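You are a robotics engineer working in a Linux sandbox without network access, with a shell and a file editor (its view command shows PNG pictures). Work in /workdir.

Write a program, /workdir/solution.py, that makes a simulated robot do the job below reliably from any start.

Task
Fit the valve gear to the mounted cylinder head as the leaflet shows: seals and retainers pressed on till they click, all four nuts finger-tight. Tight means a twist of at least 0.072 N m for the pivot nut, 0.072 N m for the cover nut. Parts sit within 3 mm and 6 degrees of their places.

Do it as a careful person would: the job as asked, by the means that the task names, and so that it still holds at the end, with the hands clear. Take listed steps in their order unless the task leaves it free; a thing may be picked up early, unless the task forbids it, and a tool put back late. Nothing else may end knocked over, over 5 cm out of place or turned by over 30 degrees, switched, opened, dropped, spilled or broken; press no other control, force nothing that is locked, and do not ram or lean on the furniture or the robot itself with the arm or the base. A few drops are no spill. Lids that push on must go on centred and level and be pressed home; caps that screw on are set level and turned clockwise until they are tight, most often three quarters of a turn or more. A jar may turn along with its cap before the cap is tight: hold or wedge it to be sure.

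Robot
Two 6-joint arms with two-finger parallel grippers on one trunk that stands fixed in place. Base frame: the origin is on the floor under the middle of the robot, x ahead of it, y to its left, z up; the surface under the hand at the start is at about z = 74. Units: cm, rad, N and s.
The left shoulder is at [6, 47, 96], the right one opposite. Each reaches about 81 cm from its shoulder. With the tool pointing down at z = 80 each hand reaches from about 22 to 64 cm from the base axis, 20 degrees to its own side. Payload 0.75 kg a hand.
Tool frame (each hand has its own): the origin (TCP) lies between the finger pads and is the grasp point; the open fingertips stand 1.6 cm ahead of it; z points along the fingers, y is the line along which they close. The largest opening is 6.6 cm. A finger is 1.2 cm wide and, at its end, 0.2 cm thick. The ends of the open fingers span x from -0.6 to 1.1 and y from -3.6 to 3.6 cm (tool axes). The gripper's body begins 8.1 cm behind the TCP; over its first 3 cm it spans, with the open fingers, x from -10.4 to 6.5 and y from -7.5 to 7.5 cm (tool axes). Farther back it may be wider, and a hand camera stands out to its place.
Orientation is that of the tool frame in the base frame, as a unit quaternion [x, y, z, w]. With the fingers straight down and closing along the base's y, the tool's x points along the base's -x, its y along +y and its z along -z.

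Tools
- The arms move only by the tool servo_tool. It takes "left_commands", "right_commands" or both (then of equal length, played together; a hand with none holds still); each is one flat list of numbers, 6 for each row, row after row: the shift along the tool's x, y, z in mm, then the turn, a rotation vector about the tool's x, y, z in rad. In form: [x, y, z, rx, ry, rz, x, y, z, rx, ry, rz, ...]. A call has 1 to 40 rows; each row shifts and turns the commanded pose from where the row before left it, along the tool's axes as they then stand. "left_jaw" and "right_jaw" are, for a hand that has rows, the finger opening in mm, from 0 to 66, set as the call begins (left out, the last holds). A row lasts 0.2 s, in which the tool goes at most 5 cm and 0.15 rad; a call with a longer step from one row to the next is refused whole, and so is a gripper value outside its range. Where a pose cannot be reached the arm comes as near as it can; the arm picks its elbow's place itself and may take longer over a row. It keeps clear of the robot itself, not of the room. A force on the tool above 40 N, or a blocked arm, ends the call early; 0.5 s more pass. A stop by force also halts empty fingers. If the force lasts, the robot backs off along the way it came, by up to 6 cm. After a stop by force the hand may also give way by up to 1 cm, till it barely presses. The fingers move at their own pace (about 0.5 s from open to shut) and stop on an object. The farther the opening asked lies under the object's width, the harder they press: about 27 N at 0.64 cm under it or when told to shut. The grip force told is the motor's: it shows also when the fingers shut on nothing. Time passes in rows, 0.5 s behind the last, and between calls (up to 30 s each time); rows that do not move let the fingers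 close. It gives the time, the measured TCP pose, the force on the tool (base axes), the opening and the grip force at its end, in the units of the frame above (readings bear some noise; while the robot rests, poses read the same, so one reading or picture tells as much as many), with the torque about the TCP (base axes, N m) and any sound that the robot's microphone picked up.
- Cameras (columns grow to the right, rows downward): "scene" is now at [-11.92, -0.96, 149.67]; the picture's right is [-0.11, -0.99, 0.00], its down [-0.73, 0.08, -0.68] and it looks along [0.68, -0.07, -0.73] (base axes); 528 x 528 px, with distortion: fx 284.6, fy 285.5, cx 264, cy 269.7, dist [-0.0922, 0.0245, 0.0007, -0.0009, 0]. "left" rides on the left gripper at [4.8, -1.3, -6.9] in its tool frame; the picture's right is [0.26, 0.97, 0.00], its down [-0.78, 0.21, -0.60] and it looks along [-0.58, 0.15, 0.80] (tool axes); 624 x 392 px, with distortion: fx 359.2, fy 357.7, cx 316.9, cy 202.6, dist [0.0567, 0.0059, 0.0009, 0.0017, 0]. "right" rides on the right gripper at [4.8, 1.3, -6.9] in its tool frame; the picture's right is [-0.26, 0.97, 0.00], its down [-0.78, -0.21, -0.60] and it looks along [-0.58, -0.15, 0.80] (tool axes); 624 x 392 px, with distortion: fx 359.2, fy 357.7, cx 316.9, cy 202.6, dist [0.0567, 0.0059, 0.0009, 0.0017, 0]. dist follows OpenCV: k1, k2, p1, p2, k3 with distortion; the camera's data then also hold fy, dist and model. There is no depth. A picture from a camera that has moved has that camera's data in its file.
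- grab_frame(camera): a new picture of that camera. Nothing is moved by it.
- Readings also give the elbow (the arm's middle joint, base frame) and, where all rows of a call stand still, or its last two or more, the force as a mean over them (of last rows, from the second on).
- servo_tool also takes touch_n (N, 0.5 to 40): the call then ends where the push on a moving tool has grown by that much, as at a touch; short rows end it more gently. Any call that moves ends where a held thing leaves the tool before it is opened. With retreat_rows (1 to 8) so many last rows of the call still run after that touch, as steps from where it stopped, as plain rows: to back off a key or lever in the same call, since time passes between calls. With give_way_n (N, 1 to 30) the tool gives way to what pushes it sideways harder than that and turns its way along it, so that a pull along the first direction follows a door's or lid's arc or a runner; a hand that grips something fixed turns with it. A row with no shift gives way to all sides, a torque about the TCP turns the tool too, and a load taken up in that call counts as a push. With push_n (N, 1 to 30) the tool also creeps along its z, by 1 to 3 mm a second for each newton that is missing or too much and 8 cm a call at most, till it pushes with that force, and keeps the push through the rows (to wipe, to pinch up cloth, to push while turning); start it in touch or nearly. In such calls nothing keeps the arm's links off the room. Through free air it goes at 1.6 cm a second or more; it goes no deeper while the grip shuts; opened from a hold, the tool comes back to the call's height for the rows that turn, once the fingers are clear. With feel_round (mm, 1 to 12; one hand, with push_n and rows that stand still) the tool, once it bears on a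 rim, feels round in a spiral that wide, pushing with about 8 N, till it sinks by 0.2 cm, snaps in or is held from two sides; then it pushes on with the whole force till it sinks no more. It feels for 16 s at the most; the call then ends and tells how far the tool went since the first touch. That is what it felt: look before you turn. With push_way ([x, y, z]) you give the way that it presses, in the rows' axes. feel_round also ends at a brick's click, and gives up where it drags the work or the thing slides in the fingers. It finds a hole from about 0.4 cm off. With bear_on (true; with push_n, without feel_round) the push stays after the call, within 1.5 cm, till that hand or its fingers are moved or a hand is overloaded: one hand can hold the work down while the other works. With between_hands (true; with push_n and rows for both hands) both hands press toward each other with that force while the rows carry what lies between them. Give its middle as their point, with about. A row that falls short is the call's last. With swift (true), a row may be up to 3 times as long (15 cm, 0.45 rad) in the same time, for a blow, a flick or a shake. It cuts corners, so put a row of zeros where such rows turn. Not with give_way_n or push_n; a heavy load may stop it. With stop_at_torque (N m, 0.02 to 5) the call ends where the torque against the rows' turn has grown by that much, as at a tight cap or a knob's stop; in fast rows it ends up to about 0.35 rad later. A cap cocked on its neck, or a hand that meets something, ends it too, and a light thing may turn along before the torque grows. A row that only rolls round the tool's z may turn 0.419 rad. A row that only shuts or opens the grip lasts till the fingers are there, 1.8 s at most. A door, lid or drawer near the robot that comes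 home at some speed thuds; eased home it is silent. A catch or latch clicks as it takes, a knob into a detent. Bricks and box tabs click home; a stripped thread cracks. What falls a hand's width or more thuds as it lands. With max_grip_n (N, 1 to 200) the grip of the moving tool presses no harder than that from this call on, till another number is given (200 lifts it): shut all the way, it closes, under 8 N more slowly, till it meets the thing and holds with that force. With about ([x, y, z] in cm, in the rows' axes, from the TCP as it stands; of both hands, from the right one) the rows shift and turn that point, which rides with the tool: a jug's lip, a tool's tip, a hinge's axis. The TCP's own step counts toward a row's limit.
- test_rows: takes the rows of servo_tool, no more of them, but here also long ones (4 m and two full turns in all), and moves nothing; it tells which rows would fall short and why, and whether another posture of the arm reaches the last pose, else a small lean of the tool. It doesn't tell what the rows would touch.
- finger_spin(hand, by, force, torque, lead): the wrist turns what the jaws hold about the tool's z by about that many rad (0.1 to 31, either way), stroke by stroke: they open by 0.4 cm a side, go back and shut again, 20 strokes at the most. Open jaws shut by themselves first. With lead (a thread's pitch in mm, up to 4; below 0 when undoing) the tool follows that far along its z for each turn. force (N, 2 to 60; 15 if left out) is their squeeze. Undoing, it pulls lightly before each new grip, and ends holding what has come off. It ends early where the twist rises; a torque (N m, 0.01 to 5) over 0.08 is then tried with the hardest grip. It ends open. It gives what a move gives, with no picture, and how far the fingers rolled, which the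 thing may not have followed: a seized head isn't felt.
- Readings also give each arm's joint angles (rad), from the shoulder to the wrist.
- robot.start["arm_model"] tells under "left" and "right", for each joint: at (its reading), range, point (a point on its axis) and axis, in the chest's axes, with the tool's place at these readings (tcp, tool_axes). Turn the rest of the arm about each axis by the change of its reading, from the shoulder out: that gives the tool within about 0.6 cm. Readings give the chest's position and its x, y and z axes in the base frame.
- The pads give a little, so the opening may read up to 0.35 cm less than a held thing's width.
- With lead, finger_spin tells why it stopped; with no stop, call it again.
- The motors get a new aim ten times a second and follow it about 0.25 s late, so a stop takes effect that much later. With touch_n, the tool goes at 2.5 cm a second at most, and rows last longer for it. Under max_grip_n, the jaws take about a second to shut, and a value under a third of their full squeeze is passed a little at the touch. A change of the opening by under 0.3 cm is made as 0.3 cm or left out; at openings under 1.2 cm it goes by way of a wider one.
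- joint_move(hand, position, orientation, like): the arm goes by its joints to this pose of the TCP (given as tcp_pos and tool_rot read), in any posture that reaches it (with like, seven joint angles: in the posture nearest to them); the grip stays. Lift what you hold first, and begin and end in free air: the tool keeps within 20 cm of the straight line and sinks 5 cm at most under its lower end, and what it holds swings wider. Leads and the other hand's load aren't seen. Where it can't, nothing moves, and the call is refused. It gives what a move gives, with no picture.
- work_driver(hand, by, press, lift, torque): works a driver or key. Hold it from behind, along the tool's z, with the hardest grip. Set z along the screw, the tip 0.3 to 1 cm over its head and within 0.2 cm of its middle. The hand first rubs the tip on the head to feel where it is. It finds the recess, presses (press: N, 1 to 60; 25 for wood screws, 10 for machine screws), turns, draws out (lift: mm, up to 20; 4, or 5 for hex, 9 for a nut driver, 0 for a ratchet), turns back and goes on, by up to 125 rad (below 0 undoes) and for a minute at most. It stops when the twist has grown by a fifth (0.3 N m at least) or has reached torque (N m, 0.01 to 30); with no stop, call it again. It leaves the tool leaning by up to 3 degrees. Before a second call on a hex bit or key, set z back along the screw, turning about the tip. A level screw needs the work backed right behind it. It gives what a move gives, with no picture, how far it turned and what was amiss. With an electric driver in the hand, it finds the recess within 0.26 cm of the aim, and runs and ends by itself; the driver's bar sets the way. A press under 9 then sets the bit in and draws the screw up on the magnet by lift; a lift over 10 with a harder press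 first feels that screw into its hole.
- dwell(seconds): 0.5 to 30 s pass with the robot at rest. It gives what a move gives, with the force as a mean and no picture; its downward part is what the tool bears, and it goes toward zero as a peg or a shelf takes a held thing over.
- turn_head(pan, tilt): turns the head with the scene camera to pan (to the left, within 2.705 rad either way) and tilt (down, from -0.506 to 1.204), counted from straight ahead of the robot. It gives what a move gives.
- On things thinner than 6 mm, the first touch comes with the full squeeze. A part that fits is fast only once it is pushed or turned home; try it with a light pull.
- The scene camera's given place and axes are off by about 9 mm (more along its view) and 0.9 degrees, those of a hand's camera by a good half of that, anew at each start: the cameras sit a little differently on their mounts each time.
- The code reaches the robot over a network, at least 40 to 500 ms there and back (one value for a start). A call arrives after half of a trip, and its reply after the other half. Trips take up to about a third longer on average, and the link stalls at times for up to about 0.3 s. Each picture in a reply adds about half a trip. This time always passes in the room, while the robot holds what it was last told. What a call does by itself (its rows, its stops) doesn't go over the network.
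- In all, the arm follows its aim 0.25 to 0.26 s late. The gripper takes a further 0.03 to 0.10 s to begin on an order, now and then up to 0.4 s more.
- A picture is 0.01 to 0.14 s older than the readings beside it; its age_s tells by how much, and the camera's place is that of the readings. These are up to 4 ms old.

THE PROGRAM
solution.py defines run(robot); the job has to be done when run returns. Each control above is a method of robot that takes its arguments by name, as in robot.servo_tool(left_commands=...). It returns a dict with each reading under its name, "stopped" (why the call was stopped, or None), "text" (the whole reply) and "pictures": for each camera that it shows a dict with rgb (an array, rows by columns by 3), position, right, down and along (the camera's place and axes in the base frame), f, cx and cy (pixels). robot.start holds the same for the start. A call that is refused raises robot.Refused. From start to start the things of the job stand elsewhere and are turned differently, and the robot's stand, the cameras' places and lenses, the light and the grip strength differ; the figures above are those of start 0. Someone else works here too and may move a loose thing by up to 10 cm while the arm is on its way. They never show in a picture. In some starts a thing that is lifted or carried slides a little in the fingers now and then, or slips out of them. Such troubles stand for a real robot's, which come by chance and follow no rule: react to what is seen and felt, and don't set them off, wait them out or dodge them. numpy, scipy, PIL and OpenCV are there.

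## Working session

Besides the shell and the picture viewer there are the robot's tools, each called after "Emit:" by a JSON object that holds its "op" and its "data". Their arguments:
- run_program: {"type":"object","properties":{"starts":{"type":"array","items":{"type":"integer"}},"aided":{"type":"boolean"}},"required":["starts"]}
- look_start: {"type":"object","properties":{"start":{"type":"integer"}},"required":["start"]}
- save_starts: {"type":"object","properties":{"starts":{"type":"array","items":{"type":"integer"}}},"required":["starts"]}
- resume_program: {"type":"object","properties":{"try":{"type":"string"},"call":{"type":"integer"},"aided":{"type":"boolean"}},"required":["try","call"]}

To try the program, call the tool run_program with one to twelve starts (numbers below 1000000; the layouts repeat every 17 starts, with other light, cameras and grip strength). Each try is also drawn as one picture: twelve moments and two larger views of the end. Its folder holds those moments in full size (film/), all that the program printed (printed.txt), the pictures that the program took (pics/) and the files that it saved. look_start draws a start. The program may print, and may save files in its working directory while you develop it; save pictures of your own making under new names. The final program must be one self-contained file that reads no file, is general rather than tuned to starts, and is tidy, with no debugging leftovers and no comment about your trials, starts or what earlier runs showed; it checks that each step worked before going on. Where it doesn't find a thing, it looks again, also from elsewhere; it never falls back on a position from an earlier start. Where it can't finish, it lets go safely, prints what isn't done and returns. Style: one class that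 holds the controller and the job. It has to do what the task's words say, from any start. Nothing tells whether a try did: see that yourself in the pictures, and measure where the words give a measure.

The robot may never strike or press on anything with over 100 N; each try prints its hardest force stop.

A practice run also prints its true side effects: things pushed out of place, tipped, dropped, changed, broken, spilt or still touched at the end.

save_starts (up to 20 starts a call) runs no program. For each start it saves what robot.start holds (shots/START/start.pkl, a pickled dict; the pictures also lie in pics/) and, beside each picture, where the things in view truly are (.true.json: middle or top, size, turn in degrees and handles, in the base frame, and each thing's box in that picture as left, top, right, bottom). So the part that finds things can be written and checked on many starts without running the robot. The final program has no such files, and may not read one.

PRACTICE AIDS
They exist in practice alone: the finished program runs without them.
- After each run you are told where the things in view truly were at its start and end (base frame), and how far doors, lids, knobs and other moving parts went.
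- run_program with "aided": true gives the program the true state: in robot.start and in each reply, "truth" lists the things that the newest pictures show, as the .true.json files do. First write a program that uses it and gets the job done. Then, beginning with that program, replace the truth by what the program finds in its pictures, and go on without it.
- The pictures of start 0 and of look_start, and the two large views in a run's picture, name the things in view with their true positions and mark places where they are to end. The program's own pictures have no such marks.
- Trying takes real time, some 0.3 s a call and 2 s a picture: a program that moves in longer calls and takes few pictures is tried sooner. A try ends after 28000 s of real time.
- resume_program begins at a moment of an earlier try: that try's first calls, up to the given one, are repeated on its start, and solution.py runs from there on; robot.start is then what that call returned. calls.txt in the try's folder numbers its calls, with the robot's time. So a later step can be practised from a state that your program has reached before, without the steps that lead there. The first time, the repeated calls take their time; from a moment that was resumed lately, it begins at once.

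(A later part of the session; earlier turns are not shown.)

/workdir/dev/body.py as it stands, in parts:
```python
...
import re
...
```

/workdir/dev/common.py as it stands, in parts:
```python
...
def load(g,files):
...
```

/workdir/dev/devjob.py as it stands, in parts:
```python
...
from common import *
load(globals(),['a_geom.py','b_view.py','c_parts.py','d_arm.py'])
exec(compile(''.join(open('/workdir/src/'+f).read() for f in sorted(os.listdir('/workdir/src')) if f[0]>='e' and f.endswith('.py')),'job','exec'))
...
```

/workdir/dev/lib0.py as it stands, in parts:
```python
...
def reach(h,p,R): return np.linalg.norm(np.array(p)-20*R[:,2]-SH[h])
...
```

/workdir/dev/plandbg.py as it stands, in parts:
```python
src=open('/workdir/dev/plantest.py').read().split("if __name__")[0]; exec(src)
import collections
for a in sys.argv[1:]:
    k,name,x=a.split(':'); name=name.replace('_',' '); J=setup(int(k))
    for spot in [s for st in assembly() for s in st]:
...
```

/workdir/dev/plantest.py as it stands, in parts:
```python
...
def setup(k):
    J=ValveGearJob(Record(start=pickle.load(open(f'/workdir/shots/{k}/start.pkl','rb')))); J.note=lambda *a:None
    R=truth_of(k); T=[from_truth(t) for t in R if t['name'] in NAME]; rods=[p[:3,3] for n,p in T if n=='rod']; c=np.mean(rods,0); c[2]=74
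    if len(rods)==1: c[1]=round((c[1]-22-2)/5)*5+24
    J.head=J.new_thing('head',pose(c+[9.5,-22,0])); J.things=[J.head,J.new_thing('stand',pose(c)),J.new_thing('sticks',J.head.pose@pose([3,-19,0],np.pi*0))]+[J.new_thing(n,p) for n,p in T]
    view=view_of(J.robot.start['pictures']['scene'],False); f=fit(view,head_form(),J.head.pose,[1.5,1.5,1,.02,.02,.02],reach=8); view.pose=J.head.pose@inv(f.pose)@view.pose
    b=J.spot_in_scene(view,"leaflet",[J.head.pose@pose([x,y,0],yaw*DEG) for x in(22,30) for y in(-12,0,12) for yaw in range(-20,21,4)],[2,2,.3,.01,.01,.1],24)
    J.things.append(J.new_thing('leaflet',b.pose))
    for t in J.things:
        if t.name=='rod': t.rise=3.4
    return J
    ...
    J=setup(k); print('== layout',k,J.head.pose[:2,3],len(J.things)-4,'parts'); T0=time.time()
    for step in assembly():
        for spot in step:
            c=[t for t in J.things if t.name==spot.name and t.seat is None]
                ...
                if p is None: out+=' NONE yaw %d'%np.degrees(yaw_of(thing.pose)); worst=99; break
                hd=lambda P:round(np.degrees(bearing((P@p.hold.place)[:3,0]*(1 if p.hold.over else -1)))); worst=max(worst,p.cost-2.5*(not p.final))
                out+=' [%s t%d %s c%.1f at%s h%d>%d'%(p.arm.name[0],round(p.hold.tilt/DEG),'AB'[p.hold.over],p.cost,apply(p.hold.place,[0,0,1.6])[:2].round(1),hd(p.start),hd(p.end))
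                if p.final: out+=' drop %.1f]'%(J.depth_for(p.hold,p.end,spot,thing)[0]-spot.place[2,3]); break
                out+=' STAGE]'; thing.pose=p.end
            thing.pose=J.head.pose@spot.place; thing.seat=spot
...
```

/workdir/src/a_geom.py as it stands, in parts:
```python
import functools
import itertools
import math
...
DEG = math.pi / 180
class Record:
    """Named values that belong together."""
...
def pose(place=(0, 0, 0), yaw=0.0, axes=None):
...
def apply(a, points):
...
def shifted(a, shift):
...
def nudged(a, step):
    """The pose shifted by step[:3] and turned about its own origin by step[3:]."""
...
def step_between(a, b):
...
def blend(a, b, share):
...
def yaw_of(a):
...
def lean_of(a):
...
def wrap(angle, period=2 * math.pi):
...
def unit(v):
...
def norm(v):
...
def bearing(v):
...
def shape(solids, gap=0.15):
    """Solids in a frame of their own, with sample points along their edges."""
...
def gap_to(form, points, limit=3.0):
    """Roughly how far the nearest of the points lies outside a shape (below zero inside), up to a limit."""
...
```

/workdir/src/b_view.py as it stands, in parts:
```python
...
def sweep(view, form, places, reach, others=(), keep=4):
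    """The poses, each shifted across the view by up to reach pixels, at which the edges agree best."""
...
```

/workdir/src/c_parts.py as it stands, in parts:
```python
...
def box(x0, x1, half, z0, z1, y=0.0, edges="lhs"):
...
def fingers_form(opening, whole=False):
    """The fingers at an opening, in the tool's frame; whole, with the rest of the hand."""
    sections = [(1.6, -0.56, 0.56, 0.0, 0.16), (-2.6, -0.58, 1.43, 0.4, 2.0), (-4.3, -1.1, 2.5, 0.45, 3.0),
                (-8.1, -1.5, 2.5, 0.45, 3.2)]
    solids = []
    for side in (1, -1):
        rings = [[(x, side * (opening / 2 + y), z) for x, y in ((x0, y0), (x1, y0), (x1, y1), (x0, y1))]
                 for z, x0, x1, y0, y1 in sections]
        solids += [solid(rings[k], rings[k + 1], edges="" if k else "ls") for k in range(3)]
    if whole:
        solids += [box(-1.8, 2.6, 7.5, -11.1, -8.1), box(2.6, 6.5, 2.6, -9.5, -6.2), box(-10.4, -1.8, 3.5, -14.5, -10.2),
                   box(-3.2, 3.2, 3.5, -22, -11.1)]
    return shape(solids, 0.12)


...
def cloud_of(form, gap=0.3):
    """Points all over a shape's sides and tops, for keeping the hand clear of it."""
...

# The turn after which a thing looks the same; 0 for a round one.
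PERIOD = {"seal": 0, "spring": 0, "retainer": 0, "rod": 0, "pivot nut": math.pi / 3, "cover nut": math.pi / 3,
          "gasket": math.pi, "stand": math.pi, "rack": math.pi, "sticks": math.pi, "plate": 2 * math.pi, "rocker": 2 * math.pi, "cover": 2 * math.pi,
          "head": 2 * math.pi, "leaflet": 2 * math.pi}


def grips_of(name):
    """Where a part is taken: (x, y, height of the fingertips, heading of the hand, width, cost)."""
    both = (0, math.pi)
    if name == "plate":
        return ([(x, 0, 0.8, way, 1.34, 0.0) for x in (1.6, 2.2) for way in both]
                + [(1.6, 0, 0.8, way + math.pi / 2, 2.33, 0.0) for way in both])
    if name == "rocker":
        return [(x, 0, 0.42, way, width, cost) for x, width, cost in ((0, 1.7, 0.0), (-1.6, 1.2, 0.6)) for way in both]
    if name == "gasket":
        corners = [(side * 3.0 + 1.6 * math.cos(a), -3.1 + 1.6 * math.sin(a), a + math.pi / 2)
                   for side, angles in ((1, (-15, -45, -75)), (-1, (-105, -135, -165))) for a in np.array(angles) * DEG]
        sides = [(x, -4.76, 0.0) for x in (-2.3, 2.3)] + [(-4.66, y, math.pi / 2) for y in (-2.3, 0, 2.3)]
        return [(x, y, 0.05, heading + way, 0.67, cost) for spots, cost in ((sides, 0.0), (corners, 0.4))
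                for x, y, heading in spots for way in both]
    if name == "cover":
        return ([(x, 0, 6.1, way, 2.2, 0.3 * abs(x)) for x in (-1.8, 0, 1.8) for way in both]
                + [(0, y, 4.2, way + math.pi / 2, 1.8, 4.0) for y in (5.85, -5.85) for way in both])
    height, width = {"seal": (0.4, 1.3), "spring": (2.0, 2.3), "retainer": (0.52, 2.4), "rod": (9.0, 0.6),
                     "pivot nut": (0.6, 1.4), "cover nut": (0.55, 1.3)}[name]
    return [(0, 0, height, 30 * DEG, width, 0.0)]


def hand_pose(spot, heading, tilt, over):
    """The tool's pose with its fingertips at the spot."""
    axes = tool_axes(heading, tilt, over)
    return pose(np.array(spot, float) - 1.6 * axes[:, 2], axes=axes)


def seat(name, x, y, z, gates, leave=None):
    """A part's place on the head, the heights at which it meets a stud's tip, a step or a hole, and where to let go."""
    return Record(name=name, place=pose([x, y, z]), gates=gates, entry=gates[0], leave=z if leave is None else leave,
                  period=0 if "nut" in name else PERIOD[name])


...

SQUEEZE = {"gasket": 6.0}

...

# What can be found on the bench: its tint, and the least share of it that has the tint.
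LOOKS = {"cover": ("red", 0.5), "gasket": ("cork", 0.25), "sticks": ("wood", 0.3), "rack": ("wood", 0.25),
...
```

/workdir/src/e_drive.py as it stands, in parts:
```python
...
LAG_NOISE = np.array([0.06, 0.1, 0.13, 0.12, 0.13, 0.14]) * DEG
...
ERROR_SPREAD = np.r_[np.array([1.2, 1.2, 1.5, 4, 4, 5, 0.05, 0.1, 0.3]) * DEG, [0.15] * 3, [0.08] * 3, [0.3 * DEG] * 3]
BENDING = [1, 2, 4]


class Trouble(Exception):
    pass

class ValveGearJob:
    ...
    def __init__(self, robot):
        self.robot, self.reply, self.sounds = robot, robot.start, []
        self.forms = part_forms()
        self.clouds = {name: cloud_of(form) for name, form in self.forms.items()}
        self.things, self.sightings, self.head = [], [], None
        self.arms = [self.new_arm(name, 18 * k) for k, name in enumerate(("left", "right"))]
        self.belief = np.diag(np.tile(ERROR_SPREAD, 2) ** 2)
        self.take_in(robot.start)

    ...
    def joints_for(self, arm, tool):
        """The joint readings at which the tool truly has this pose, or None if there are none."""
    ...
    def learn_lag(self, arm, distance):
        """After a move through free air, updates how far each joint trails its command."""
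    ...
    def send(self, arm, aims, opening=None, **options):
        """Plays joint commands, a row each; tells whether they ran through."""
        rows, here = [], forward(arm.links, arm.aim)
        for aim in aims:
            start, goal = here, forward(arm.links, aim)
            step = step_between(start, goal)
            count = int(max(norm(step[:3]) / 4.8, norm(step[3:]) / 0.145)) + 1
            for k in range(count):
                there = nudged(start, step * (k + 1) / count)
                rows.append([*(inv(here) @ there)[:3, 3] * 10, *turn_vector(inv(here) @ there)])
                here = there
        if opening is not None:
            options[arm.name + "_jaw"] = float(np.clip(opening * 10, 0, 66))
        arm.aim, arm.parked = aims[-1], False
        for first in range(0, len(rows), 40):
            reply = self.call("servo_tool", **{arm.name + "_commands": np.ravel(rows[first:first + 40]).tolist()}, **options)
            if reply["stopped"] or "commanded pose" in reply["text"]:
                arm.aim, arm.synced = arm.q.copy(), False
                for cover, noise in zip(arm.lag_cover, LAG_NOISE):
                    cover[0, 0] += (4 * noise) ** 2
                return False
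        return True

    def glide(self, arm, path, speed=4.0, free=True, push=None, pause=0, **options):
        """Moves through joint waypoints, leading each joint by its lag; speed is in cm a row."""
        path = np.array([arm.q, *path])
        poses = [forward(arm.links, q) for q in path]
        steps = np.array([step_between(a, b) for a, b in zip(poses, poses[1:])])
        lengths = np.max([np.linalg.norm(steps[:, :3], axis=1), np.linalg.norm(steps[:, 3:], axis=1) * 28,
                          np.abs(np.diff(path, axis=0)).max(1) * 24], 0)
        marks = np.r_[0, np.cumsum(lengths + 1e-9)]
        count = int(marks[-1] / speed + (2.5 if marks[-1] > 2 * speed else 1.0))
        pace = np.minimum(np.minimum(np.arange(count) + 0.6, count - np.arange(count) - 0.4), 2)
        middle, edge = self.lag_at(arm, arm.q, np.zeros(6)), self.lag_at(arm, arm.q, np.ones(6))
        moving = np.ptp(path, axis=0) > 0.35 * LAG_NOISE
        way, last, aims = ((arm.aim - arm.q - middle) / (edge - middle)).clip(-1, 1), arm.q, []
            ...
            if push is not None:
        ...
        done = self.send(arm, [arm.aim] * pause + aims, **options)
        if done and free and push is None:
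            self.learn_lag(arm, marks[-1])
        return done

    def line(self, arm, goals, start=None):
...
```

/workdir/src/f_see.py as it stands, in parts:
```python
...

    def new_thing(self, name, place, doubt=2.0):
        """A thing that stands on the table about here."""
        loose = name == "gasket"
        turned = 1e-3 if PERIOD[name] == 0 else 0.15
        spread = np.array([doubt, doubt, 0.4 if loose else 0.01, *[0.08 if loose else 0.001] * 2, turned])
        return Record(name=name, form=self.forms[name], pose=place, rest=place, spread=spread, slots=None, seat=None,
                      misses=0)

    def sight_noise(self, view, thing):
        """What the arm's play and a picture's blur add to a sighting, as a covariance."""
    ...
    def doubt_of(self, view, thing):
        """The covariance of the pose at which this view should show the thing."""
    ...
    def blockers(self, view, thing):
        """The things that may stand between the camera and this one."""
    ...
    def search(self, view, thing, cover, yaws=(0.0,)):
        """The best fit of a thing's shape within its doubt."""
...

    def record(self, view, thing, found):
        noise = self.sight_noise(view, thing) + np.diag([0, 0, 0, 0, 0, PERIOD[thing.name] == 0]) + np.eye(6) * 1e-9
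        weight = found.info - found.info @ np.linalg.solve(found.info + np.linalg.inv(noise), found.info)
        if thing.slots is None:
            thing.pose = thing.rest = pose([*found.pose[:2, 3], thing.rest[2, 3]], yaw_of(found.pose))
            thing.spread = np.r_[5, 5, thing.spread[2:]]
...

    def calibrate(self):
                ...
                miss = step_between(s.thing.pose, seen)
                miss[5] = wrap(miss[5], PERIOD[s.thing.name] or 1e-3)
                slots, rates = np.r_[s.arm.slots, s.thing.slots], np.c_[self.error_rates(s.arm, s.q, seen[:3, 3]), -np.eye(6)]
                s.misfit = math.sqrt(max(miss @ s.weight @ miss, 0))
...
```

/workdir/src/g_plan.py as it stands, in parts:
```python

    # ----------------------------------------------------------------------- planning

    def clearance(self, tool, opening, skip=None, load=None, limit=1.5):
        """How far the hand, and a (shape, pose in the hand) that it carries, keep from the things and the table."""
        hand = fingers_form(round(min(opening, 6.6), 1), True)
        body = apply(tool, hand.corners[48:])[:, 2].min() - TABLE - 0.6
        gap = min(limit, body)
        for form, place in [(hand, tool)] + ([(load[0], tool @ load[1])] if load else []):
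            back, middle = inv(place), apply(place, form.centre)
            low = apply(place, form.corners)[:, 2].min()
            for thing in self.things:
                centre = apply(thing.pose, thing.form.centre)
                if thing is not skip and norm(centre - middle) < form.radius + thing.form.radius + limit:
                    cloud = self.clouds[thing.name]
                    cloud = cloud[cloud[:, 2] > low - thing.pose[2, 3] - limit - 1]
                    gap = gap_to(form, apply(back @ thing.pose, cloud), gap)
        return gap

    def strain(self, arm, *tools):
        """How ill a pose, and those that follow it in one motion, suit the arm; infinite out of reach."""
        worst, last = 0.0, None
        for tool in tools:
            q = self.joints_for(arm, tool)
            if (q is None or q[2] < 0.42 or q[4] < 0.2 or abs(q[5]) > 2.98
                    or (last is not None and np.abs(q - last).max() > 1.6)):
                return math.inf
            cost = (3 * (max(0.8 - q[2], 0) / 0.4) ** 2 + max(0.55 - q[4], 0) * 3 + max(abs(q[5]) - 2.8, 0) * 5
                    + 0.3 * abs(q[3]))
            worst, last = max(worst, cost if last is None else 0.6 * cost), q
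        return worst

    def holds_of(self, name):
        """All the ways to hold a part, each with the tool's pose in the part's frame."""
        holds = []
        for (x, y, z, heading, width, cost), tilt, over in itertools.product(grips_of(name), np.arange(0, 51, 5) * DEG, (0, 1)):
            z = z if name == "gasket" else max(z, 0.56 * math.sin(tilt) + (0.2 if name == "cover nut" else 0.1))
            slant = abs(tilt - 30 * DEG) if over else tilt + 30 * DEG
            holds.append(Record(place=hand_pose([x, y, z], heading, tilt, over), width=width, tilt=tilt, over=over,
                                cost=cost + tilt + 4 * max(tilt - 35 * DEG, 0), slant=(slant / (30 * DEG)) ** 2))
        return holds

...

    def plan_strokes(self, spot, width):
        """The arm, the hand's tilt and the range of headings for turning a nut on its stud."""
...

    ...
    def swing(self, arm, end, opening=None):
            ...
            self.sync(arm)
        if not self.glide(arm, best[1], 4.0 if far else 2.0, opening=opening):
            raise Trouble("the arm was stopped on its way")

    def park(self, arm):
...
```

View /workdir/dev/a.png

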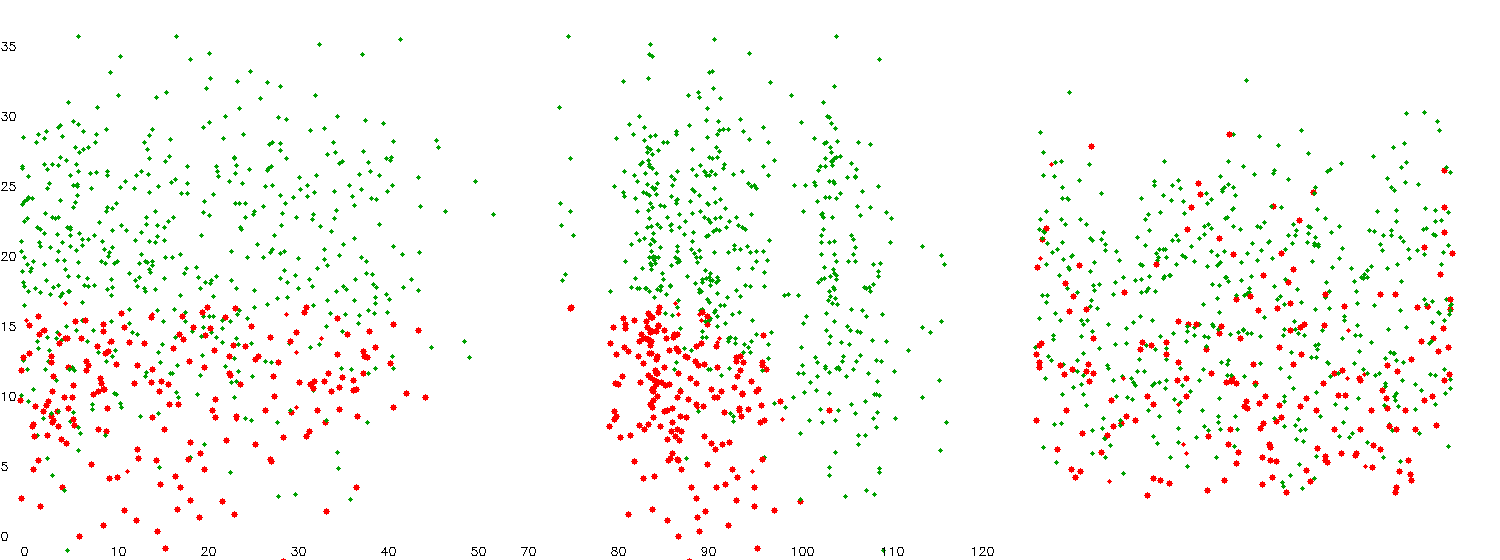

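```bash
cd /workdir; cat >> dev/body.py <<'E'
PP=[apply(T,C) for _,_,T,_,_ in o]
res=[]
for X in np.arange(14,19.1,.5):
    for Z in np.arange(84,100,1.):
        p=np.array([((P[:,0]<X)&(P[:,2]<Z)).any() for P in PP]); res.append(((b&~p).sum(),(p&~b).sum(),X,Z))
res.sort(key=lambda r:3*r[0]+r[1]); print(res[:10])
X,Z=res[0][2:]
for P,r in zip(PP,A):
    if r[0] and not ((P[:,0]<X)&(P[:,2]<Z)).any(): print(r.round(1))
E
python3 dev/body.py
```

```text
[(np.int64(6), np.int64(4), np.float64(17.5), np.float64(84.0)), (np.int64(4), np.int64(11), np.float64(18.0), np.float64(84.0)), (np.int64(4), np.int64(12), np.float64(17.5), np.float64(85.0)), (np.int64(2), np.int64(21), np.float64(17.5), np.float64(86.0)), (np.int64(4), np.int64(16), np.float64(17.0), np.float64(86.0)), (np.int64(1), np.int64(25), np.float64(18.0), np.float64(85.0)), (np.int64(1), np.int64(28), np.float64(18.5), np.float64(84.0)), (np.int64(9), np.int64(7), np.float64(17.0), np.float64(85.0)), (np.int64(0), np.int64(35), np.float64(18.0), np.float64(86.0)), (np.int64(2), np.int64(30), np.float64(17.5), np.float64(87.0))]
[ 1.   0.7 16.1 14.7 89.9 20.2  0.6 -0.9  2.2  0.4 23.6 82.4]
[ 1.   0.4 15.7  0.7 90.2 15.7  1.7 -2.7  0.7  1.2 22.3 76.8]
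[ 1.   1.2  9.1 30.2 92.7 29.3  0.8 -0.9  2.7 -0.2 45.2 83.7]
[ 1.   0.4 16.9  5.  87.3 17.6  1.3 -2.9  0.9  1.  25.8 76.7]
[ 1.   0.6  9.5 30.7 89.7 26.   0.3  1.7  2.6  0.2 36.5 76.6]
[ 1.   3.3 16.  18.  90.9 21.   1.2 -3.   1.8  0.6 27.9 76.9]
```

```bash
cd /workdir; cp -r src dev/old/src_018; python3 - <<'E'
import re
def sub(f,a,b,n=1):
    s=open('src/'+f).read(); assert s.count(a)>=1,(f,a); open('src/'+f,'w').write(s.replace(a,b) if n==0 else s.replace(a,b,n))
sub('a_geom.py','import functools\n','import collections\nimport functools\n')
sub('c_parts.py','''box(2.6, 6.5, 2.6, -9.5, -6.2), box(-10.4, -1.8, 3.5, -14.5, -10.2),
                   box(-3.2, 3.2, 3.5, -22, -11.1)]''','''box(2.6, 6.5, 2.4, -9.3, -6.5), box(-10.4, -1.8, 3.5, -14.5, -10.2),
                   box(-2.8, 2.8, 2.9, -22, -11.1)]''')
s=open('src/c_parts.py').read()
a=s.index('# The turn after which'); b=s.index('def hand_pose')
s=s[:a]+'''# The turn after which a thing looks the same; 0 for a round one.
PERIOD = {name: angle * DEG for angle, names in ((0, ("seal", "spring", "retainer", "rod")), (60, ("pivot nut", "cover nut")),
                                                 (180, ("gasket", "stand", "rack", "sticks")),
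                                                 (360, ("plate", "rocker", "cover", "head", "leaflet"))) for name in names}


def grips_of(name):
    """Where a part is taken: (x, y, height of the fingertips, heading of the hand, width, cost)."""
    both = (0, math.pi)
    if name == "plate":
        return ([(x, 0, z, way, 1.34, cost) for x, z, cost in ((1.6, 0.8, 0.0), (2.4, 1.0, 0.2)) for way in both]
                + [(1.6, 0, 0.8, way + math.pi / 2, 2.33, 0.0) for way in both])
    if name == "rocker":
        return [(x, 0, z, way, width, cost) for x, z, width, cost in ((0, 0.42, 1.7, 0.0), (-1.6, 0.3, 1.2, 1.0)) for way in both]
    if name == "gasket":
        corners = [(side * 3.0 + 1.6 * math.cos(a), -3.1 + 1.6 * math.sin(a), a + math.pi / 2)
                   for side, angles in ((1, (-15, -45, -75)), (-1, (-105, -135, -165))) for a in np.array(angles) * DEG]
        sides = [(x, -4.76, 0.0) for x in (-2.3, 2.3)] + [(-4.66, y, math.pi / 2) for y in (-2.3, 0, 2.3)]
        return [(x, y, 0.05, heading + way, 0.67, cost) for spots, cost in ((sides, 0.0), (corners, 0.4))
                for x, y, heading in spots for way in both]
    if name == "cover":
        return ([(x, 0, 6.1, way, 2.2, 0.3 * abs(x)) for x in (-1.8, 0, 1.8) for way in both]
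                + [(0, y, 4.2, way + math.pi / 2, 1.8, 4.0) for y in (5.85, -5.85) for way in both])
    height, width = {"seal": (0.4, 1.3), "spring": (2.0, 2.3), "retainer": (0.52, 2.4), "rod": (9.0, 0.6),
                     "pivot nut": (0.6, 1.4), "cover nut": (0.55, 1.3)}[name]
    return [(0, 0, height, 30 * DEG, width, 0.0)]


'''+s[b:]
a=s.index('def seat('); b=s.index('SQUEEZE =')
s=s[:a]+'''def seat(name, x, y, z, gates, leave):
    """A part's place on the head, the heights at which it meets a stud's tip, a step or a hole, and where to let go."""
    return Record(name=name, place=pose([x, y, z]), gates=gates, entry=gates[0], leave=leave,
                  period=0 if "nut" in name else PERIOD[name], part=None, done=False)


def assembly():
    """The leaflet's seats in their order."""
    pair, one = (2.2, -2.2), (0,)
    steps = [("seal", -2.3, pair, 8.9, [12.3], 11.7), ("spring", -2.3, pair, 8.4, [12.3], 8.9),
             ("retainer", -2.3, pair, 11.1, [12.3], 11.7), ("plate", 0.4, one, 9.3, [14.0, 12.14], 9.6),
             ("rod", 2.8, pair, 1.5, [9.5, 8.4], 2.0), ("rocker", 0.4, pair, 12.14, [14.0], 12.3),
             ("pivot nut", 0.4, pair, 13.05, [14.0], 13.8), ("gasket", 0, one, 9.3, [16.0], 9.6),
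             ("cover", 0, one, 9.5, [16.0], 9.7), ("cover nut", 0, (5.7, -5.7), 15.1, [16.0], 15.8)]
    return [seat(name, x, y, *heights) for name, x, ys, *heights in steps for y in ys]


'''+s[b:]
a=s.index('# What can be found'); b=s.index('BIG =')
s=s[:a]+'''# What can be found on the bench: its tint, the least share of it that has the tint, and how well its edges usually fit.
LOOKS = {"cover": ("red", 0.5, 0.68), "gasket": ("cork", 0.25, 0.88), "sticks": ("wood", 0.3, 0.8),
         "rack": ("wood", 0.25, 0.68), "plate": ("brass", 0.5, 0.87), "rocker": ("steel", 0.35, 0.69),
         "spring": ("blue", 0.4, 0.77), "retainer": ("steel", 0.7, 0.73), "cover nut": ("brass", 0.3, 0.77),
         "pivot nut": ("black", 0.18, 0.86), "seal": ("green", 0.3, 0.79)}
SURE = 0.72
'''+s[b:]
open('src/c_parts.py','w').write(s)

sub('e_drive.py','''        self.things, self.sightings, self.head = [], [], None
''','''        self.things, self.sightings, self.seats, self.head, self.lost_at = [], [], assembly(), None, None
''')
sub('e_drive.py','''            if reply["stopped"] or "commanded pose" in reply["text"]:
                arm.aim, arm.synced = arm.q.copy(), False
                for cover, noise in zip(arm.lag_cover, LAG_NOISE):
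                    cover[0, 0] += (4 * noise) ** 2
                return False
        return True
''','''            stopped = reply["stopped"] or "commanded pose" in reply["text"]
            if stopped:
                arm.aim, arm.synced = arm.q.copy(), False
                for cover, noise in zip(arm.lag_cover, LAG_NOISE):
                    cover[0, 0] += (4 * noise) ** 2
            if arm.holds and ("left the tool" in reply["text"] or arm.opening < 0.4 * arm.holds.hold.width):
                raise Trouble(f"the {arm.holds.thing.name} has left the fingers")
            if stopped:
                return False
        return True
''')
sub('e_drive.py','''        if done and free and push is None:
            self.learn_lag(arm, marks[-1])
        return done
''','''        if free and push is None:
            if not done:
                raise Trouble("the arm was stopped on its way")
            self.learn_lag(arm, marks[-1])
        return done
''')
sub('f_see.py','''        loose = name == "gasket"
        turned = 1e-3 if PERIOD[name] == 0 else 0.15
        spread = np.array([doubt, doubt, 0.4 if loose else 0.01, *[0.08 if loose else 0.001] * 2, turned])
        return Record(name=name, form=self.forms[name], pose=place, rest=place, spread=spread, slots=None, seat=None,
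                      misses=0)
''','''        loose = name == "gasket"
        turned = 1e-3 if PERIOD[name] == 0 and abs(place[2, 2]) > 0.99 else 0.15
        spread = np.array([doubt, doubt, 0.4 if loose else 0.01, *[0.08 if loose else 0.001] * 2, turned])
        return Record(name=name, form=self.forms[name], pose=place, rest=place, spread=spread, slots=None, seat=None,
                      stand=None, sure=sure)
''')
sub('f_see.py','def new_thing(self, name, place, doubt=2.0):','def new_thing(self, name, place, doubt=2.0, sure=1.0):')
sub('f_see.py','''        noise = self.sight_noise(view, thing) + np.diag([0, 0, 0, 0, 0, PERIOD[thing.name] == 0]) + np.eye(6) * 1e-9
''','''        spin = np.r_[0, 0, 0, thing.pose[:3, 2]] * (PERIOD[thing.name] == 0)
        noise = self.sight_noise(view, thing) + np.outer(spin, spin) + np.eye(6) * 1e-9
''')
sub('f_see.py','''pose([*found.pose[:2, 3], thing.rest[2, 3]], yaw_of(found.pose))''','''nudged(thing.rest, step_between(thing.rest, found.pose) * [1, 1, 0, 0, 0, 1])''')
sub('f_see.py','''                miss[5] = wrap(miss[5], PERIOD[s.thing.name] or 1e-3)
''','')
E
grep -n "yaws" src/*.py | cut -c1-150
```

```text
src/f_see.py:69:    def search(self, view, thing, cover, yaws=(0.0,)):
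src/f_see.py:76:        if across > 4 or len(yaws) > 1:
src/f_see.py:78:            places = [nudged(thing.pose, np.r_[unit(ray) * depth * share, 0, 0, yaw]) for share in shares for yaw in yaws]
src/f_see.py:79:            starts = sweep(view, thing.form, places, min(2.5 * across + 4, 110), others, keep=4 + len(yaws) // 3)
src/f_see.py:80:        fits = [fit(view, thing.form, nudged(thing.pose, np.r_[np.zeros(5), yaw_of(start @ inv(thing.pose)) * (len(yaws) > 1)]),
src/f_see.py:84:    def sight(self, view, thing, least=0.42, yaws=(0.0,)):
src/f_see.py:87:        found = self.search(view, thing, self.doubt_of(view, thing), yaws)
src/i_find.py:15:        for pan, tilt, yaws in ((None, None, 20), (0, 0.85, 60), (0.35, 0.9, 180), (-0.35, 0.9, 180)):
src/i_find.py:20:                      for yaw in range(-yaws, yaws + 1, 20)]
src/i_find.py:140:        yaws = np.arange(0, period or 0.1, min(15 * DEG, 1.0 / form.radius))
src/i_find.py:141:        places = [pose(point + 0.5 * loose * UP - about_z(yaw) @ form.centre * [1, 1, 0], yaw) for yaw in yaws]
src/i_find.py:145:        for start in sweep(view, form, places, reach, others, keep=2 + len(yaws) // 6):
```

```bash
cd /workdir; python3 - <<'E'
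def sub(f,a,b,n=1):
    s=open('src/'+f).read(); assert s.count(a)>=1,(f,a); open('src/'+f,'w').write(s.replace(a,b) if n==0 else s.replace(a,b,n))
s=open('src/f_see.py').read()
a=s.index('    def search('); b=s.index('    def record(')
s=s[:a]+'''    def search(self, view, thing, cover):
        """The best fit of a thing's shape within its doubt."""
        ray = apply(thing.pose, thing.form.centre) - view.pose[:3, 3]
        flat, size = np.eye(3) - np.outer(unit(ray), unit(ray)), thing.form.radius * view.f / norm(ray)
        across = math.sqrt(np.linalg.eigvalsh(flat @ cover[:3, :3] @ flat)[-1]) * view.f / norm(ray)
        depth = math.sqrt(unit(ray) @ cover[:3, :3] @ unit(ray))
        others, starts = self.blockers(view, thing), [thing.pose]
        if across > 4:
            shares = (0, -0.8, 0.8, -1.6, 1.6) if depth / norm(ray) * size > 2.5 else (0,)
            places = [shifted(thing.pose, unit(ray) * depth * share) for share in shares]
            starts = sweep(view, thing.form, places, min(2.5 * across + 4, 110), others)
        fits = [fit(view, thing.form, thing.pose, cover, others, min(8.0, 3 + 2 * across), start) for start in starts]
        return max(fits, key=lambda f: f.score * min(f.length, 12) / 12 - 0.004 * f.surprise ** 2)

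    def sight(self, view, thing, least):
        """Looks for a thing where it is believed to be; a sighting corrects it and the arm's errors."""
        view.pose = self.tool(view.arm, view.q) @ view.arm.mount
        found = self.search(view, thing, self.doubt_of(view, thing))
        if found.score < least or found.length < 8 or found.surprise > 5:
            return None
        self.record(view, thing, found)
        return found

'''+s[b:]
open('src/f_see.py','w').write(s)
sub('e_drive.py','''        self.things, self.sightings,''','''        self.shell = cloud_of(shape(fingers_form(6.6, True).solids[6:]), 1.5)
        self.things, self.sightings,''')

s=open('src/g_plan.py').read()
a=s.index('    def plan_strokes(')
s='''
    # ----------------------------------------------------------------------- planning

    def clearance(self, tool, opening, skip=None, load=None, limit=1.5):
        """How far the hand, and a (shape, pose in the hand) that it carries, keep from the things, table and trunk."""
        x, _, z = apply(tool, self.shell).T
        gap = min(limit, z.min() - TABLE - 0.6, np.maximum(x - TRUNK[0], z - TRUNK[1]).min())
        hand = fingers_form(round(min(opening, 6.6), 1), True)
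        for form, place in [(hand, tool)] + ([(load[0], tool @ load[1])] if load else []):
            back, middle = inv(place), apply(place, form.centre)
            low = apply(place, form.corners)[:, 2].min()
            for thing in self.things:
                centre = apply(thing.pose, thing.form.centre)
                if thing is not skip and norm(centre - middle) < form.radius + thing.form.radius + limit:
                    cloud = self.clouds[thing.name]
                    cloud = cloud[cloud @ thing.pose[2, :3] > low - thing.pose[2, 3] - limit - 1]
                    gap = gap_to(form, apply(back @ thing.pose, cloud), gap)
        return gap

    def strain(self, arm, *tools):
        """How ill a pose, and those that follow it in one motion, suit the arm; infinite out of reach."""
        worst, last = 0.0, None
        for tool in tools:
            q = self.joints_for(arm, tool)
            if (q is None or q[2] < 0.42 or q[4] < 0.2 or abs(q[5]) > 2.98
                    or (last is not None and np.abs(q - last).max() > 1.6)):
                return math.inf
            cost = (3 * (max(0.8 - q[2], 0) / 0.4) ** 2 + max(0.55 - q[4], 0) * 3 + max(abs(q[5]) - 2.8, 0) * 5
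                    + 0.3 * abs(q[3]))
            worst, last = max(worst, cost if last is None else 0.6 * cost), q
        return worst

    @staticmethod
    def holds_of(name):
        """All the ways to hold a part: the tool's pose in its frame, and the pose, maybe askew, in which it is taken."""
        holds = []
        for (x, y, z, heading, width, cost), tilt, over in itertools.product(grips_of(name), np.arange(0, 51, 5) * DEG, (0, 1)):
            z = z if name == "gasket" else max(z, 0.56 * math.sin(tilt) + (0.2 if name == "cover nut" else 0.1))
            slant = abs(tilt - 30 * DEG) if over else tilt + 30 * DEG
            for skew in np.array([0, -15, 15, -30, 30] if x and PERIOD[name] > math.pi else [0]) * DEG:
                holds.append(Record(place=hand_pose([x, y, z], heading, tilt, over), width=width,
                                    take=hand_pose([x, y, z], heading + skew, tilt, over),
                                    span=width / math.cos(skew) + 2.2 * abs(math.tan(skew)), slant=(slant / (30 * DEG)) ** 2,
                                    cost=cost + tilt + 4 * max(tilt - 35 * DEG, 0) + 7 * abs(skew)))
        return holds

    @staticmethod
    def turns_of(place, period):
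        """The poses in which a thing of this symmetry looks as it does at the place."""
        step = period or 10 * DEG
        return [place @ pose(yaw=step * k) for k in range(round(2 * math.pi / step))]

    @staticmethod
    def dip_of(tool, opening):
        """By how much a pose has to be raised to keep the fingertips off the table."""
        return max(TABLE + 0.04 - apply(tool, fingers_form(round(opening, 1)).corners)[:, 2].min(), 0.0)

    @staticmethod
    def rise_of(thing):
        """How far a thing has to be lifted to come free."""
        if thing.seat:
            return max(TABLE + thing.seat.entry + 1.0 - thing.pose[2, 3], 1.8)
        return 3.4 if thing.stand else 1.8

    def stand_off(self, arm, tool, skip):
        """A pose behind and above a grasp from which the camera sees the thing, or None."""
        for back, up in ((5, 2), (4, 4), (6, 0.5), (2, 6), (3, 1.5)):
            place = shifted(tool, up * UP - back * tool[:3, 2])
            if self.strain(arm, tool, place) < math.inf and all(
                    self.clearance(blend(shifted(tool, 1.2 * UP), place, share), 2.5 + share, skip) > 0.4 for share in (1, 0.5)):
                return place
        return None

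    def reach_cost(self, arm, thing, place, grip, width):
        """The cost of taking or leaving a thing at this place, with the tool at the pose grip in its frame."""
        dip = self.dip_of(place @ grip, width)
        tool, things = shifted(place @ grip, dip * UP), self.things
        self.things = [Record(**{**vars(thing), "pose": place})]
        own = self.clearance(tool, width + 0.7, limit=0.3)
        self.things = things
        if own < 0.12 or dip > 0.4:
            return math.inf
        gap = min(self.clearance(shifted(tool, up * UP), width + 0.9, thing) for up in (0, 1.2))
        if gap < 0.15 or self.stand_off(arm, tool, thing) is None:
            return math.inf
        return 1.5 * max(1.2 - gap, 0) ** 2 + 3 * (0.3 - own) + 12 * dip

    def depth_for(self, place, grip, width, spot, thing=None):
        """How low the hand can take a part toward its seat, and the hand's least clearance on the way."""
        lowest, least, z, step = math.inf, 0.6, spot.entry + 1, 0.6
        while step > 0.1 and lowest > spot.leave:
            gap = self.clearance(shifted(place, (z - spot.place[2, 3]) * UP) @ grip, width + 0.4, thing, limit=0.6)
            if gap >= 0.14:
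                lowest, least = z, min(least, gap)
            elif lowest == math.inf:
                break
            else:
                step /= 2
            z = max(lowest - step, spot.leave)
        return lowest, least

    def seat_cost(self, hold, place, spot, thing):
        lowest, least = self.depth_for(place, hold.place, hold.width, spot, thing)
        if lowest > max(min(spot.entry - 1.2, spot.gates[-1] - 0.45), spot.leave + 0.01):
            return math.inf
        for angle in (20, 40, 60) if "nut" in spot.name else ():
            turned = place @ pose(UP * (spot.leave - spot.place[2, 3]), -angle * DEG) @ hold.place
            least = min(least, self.clearance(turned, hold.width + 0.8, thing, limit=0.6))
        return 0.6 * (lowest - spot.leave) + 2 * (0.6 - least) if least >= 0.14 else math.inf

    def choices(self, arm, grip, places, moves=(), rise=0.0):
        """Rows of (strain, pose), best first, for the places that the arm reaches, also after moves or a rise."""
        tools = np.array([move @ grip for move in (np.eye(4), *moves)])
        rows = [(self.strain(arm, *(place @ tools), *[shifted(place @ grip, rise * UP)] * (rise > 0)), place) for place in places]
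        return sorted([row for row in rows if row[0] < math.inf], key=lambda row: row[0])

    @staticmethod
    def cheapest(rows, extra):
        """The row of (cost, choice) that is best once a further, slowly reckoned cost is added."""
        best = (math.inf, None)
        for cost, choice in rows:
            if cost >= best[0] - 0.05:
                break
            best = min(best, (cost + extra(choice), choice), key=lambda row: row[0])
        return best

    @staticmethod
    def ranked(ways, rough, exact, count):
        """The best rows of (exact cost, way); a way's rough cost is no higher and quick to reckon."""
        rows = []
        for way in sorted(ways, key=rough):
            if rough(way) == math.inf or (len(rows) >= count and rough(way) > rows[count - 1][0]):
                break
            rows = sorted(rows + [(exact(way), way)], key=lambda row: row[0])
        return [row for row in rows[:count] if row[0] < math.inf]

    def ways_for(self, thing):
        """For each arm and hold, the poses of the thing in which the arm reaches it."""
        starts = self.turns_of(thing.pose, PERIOD[thing.name])
        ways = [Record(arm=arm, hold=hold, take=None, taking=self.choices(arm, hold.take, starts, rise=self.rise_of(thing)))
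                for arm in self.arms for hold in self.holds_of(thing.name)]
        for way in ways:
            way.rough_take = way.taking[0][0] + way.hold.cost if way.taking else math.inf
        return ways

    def take_cost(self, thing, way):
        way.take = way.take or self.cheapest(way.taking,
                                             lambda at: self.reach_cost(way.arm, thing, at, way.hold.take, way.hold.span))
        return way.take[0] + way.hold.cost

    def takers(self, thing, ways, count):
        return self.ranked(ways, lambda way: way.rough_take, lambda way: self.take_cost(thing, way), count)

    def plan_carry(self, thing, spot, direct=True):
        """How to take a thing on toward its seat: straight there, or first to a better place on the table."""
        ends, ways = self.turns_of(self.head.pose @ spot.place, spot.period), self.ways_for(thing)
        turns = [pose(UP, -angle * DEG) for angle in (30, 60) if "nut" in thing.name]
        fine = 0.1 if thing.name in ("gasket", "cover", "pivot nut", "cover nut") else 0.6
        for way in ways:
            way.fit, way.fitting = None, self.choices(way.arm, way.hold.place, ends, turns, spot.entry + 1.3 - spot.place[2, 3])
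            way.rough_fit = way.fitting[0][0] + fine * way.hold.slant if way.fitting else math.inf

        def fit_cost(way):
            way.fit = way.fit or self.cheapest(way.fitting, lambda at: self.seat_cost(way.hold, at, spot, thing))
            return way.fit[0] + fine * way.hold.slant

        plan = None
        for cost, way in self.ranked(ways * direct, lambda w: w.rough_take + w.rough_fit,
                                     lambda w: self.take_cost(thing, w) + fit_cost(w), 1):
            plan = Record(cost=cost, arm=way.arm, hold=way.hold, start=way.take[1], end=way.fit[1], final=True)
        if plan and (plan.cost < 4.5 or thing.name == "gasket"):
            return plan
        takers = self.takers(thing, ways, 14)
        fitters = self.ranked(ways * bool(takers), lambda w: w.rough_fit + w.hold.cost, lambda w: fit_cost(w) + w.hold.cost, 10)
        return self.plan_stop(thing, takers, fitters, plan) if fitters else plan

    def plan_stop(self, thing, takers, fitters, plan):
        """Improves on a plan, if it can, by setting the thing down where a better hold can take it over."""
        rows = []
        for turns in self.free_poses(thing):
            legs = [sorted([(cost + strain, (way, at)) for cost, way in ways
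                            for strain, at in self.choices(way.arm, way.hold.place, turns)[:3]], key=lambda leg: leg[0])
                    for ways in (takers, fitters)]
            if all(legs):
                rows.append((legs[0][0][0] + legs[1][0][0] + 2.5, legs))
        for rough, legs in sorted(rows, key=lambda row: row[0])[:80]:
            if plan and rough > plan.cost - 0.3:
                break
            best = [self.cheapest(side[:6], lambda leg: self.reach_cost(leg[0].arm, thing, leg[1], leg[0].hold.place,
                                                                        leg[0].hold.width)) for side in legs]
            cost = best[0][0] + best[1][0] + 2.5
            if cost < (plan.cost if plan else math.inf):
                way, end = best[0][1]
                plan = Record(cost=cost, arm=way.arm, hold=way.hold, start=way.take[1], end=end, final=False)
        return plan

    def free_poses(self, thing, count=9):
        """Ways to stand a thing on roomy places of the bench, each as the poses in which it looks the same."""
        taken = np.vstack([apply(other.pose, self.clouds[other.name][::7])[:, :2] for other in self.things if other is not thing])
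        radius, rows, chosen = np.linalg.norm(thing.form.corners[:, :2], axis=1).max(), [], []
        for x, y in itertools.product(np.arange(radius - 23, 10, 1.5), np.arange(radius - 38, 38 - radius, 2)):
            place = apply(self.head.pose, [x, y, 0])
            room = np.linalg.norm(taken - place[:2], axis=1).min() - radius
            if room > 0.8 and max(-x, abs(y) - 5) > 9 + radius:
                rows.append((min(room, 4.0) - 0.08 * abs(place[1]) - 0.1 * abs(place[0] - 37), place))
        for _, place in sorted(rows, key=lambda row: -row[0]):
            if len(chosen) < count and all(norm(place - other) > 4 + radius / 2 for other in chosen):
                chosen.append(place)
        return [self.turns_of(pose([*place[:2], TABLE], yaw), PERIOD[thing.name] or 20 * DEG)
                for place in chosen for yaw in np.arange(0, PERIOD[thing.name] or 1e-3, 15 * DEG)]

'''+s[a:]
s=s.replace('''        if not self.glide(arm, best[1], 4.0 if far else 2.0, opening=opening):
            raise Trouble("the arm was stopped on its way")
''','''        self.glide(arm, best[1], 4.0 if far else 2.0, opening=opening)
''')
open('src/g_plan.py','w').write(s)
sub('e_drive.py','''BENDING = [1, 2, 4]
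''','''BENDING = [1, 2, 4]

# The hands keep ahead of this x while they are below this z.
TRUNK = (18.2, 86.3)
''')
sub('../dev/plantest.py',"        if t.name=='rod': t.rise=3.4","        if t.name=='rod': t.stand=J.things[1]")
sub('../dev/plantest.py',"""    for step in assembly():
        for spot in step:""","""    for step in [assembly()]:
        for spot in step:""")
sub('../dev/plantest.py',"""hd=lambda P:round(np.degrees(bearing((P@p.hold.place)[:3,0]*(1 if p.hold.over else -1))));""","""over=(p.hold.place[2,0]>0); tl=np.pi-lean_of(p.hold.place); hd=lambda P:round(np.degrees(bearing((P@p.hold.place)[:3,0]*(1 if over else -1))));""")
sub('../dev/plantest.py',"round(p.hold.tilt/DEG),'AB'[p.hold.over]","round(tl/DEG),'AB'[int(over)]+' skew'*(p.hold.span>p.hold.width)")
sub('../dev/plantest.py',"J.depth_for(p.hold,p.end,spot,thing)","J.depth_for(p.end,p.hold.place,p.hold.width,spot,thing)")
sub('../dev/plantest.py',"thing.pose=p.end","thing.pose=p.end; thing.stand=None")
E
(OMP_NUM_THREADS=1 python3 dev/plantest.py 0 1 2 3 4 5 6 7 8 > /tmp/p1.txt 2>&1 & OMP_NUM_THREADS=1 python3 dev/plantest.py 9 10 11 12 13 14 15 16 > /tmp/p2.txt 2>&1 &) ; sleep 1; echo started
```

```text
started
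```

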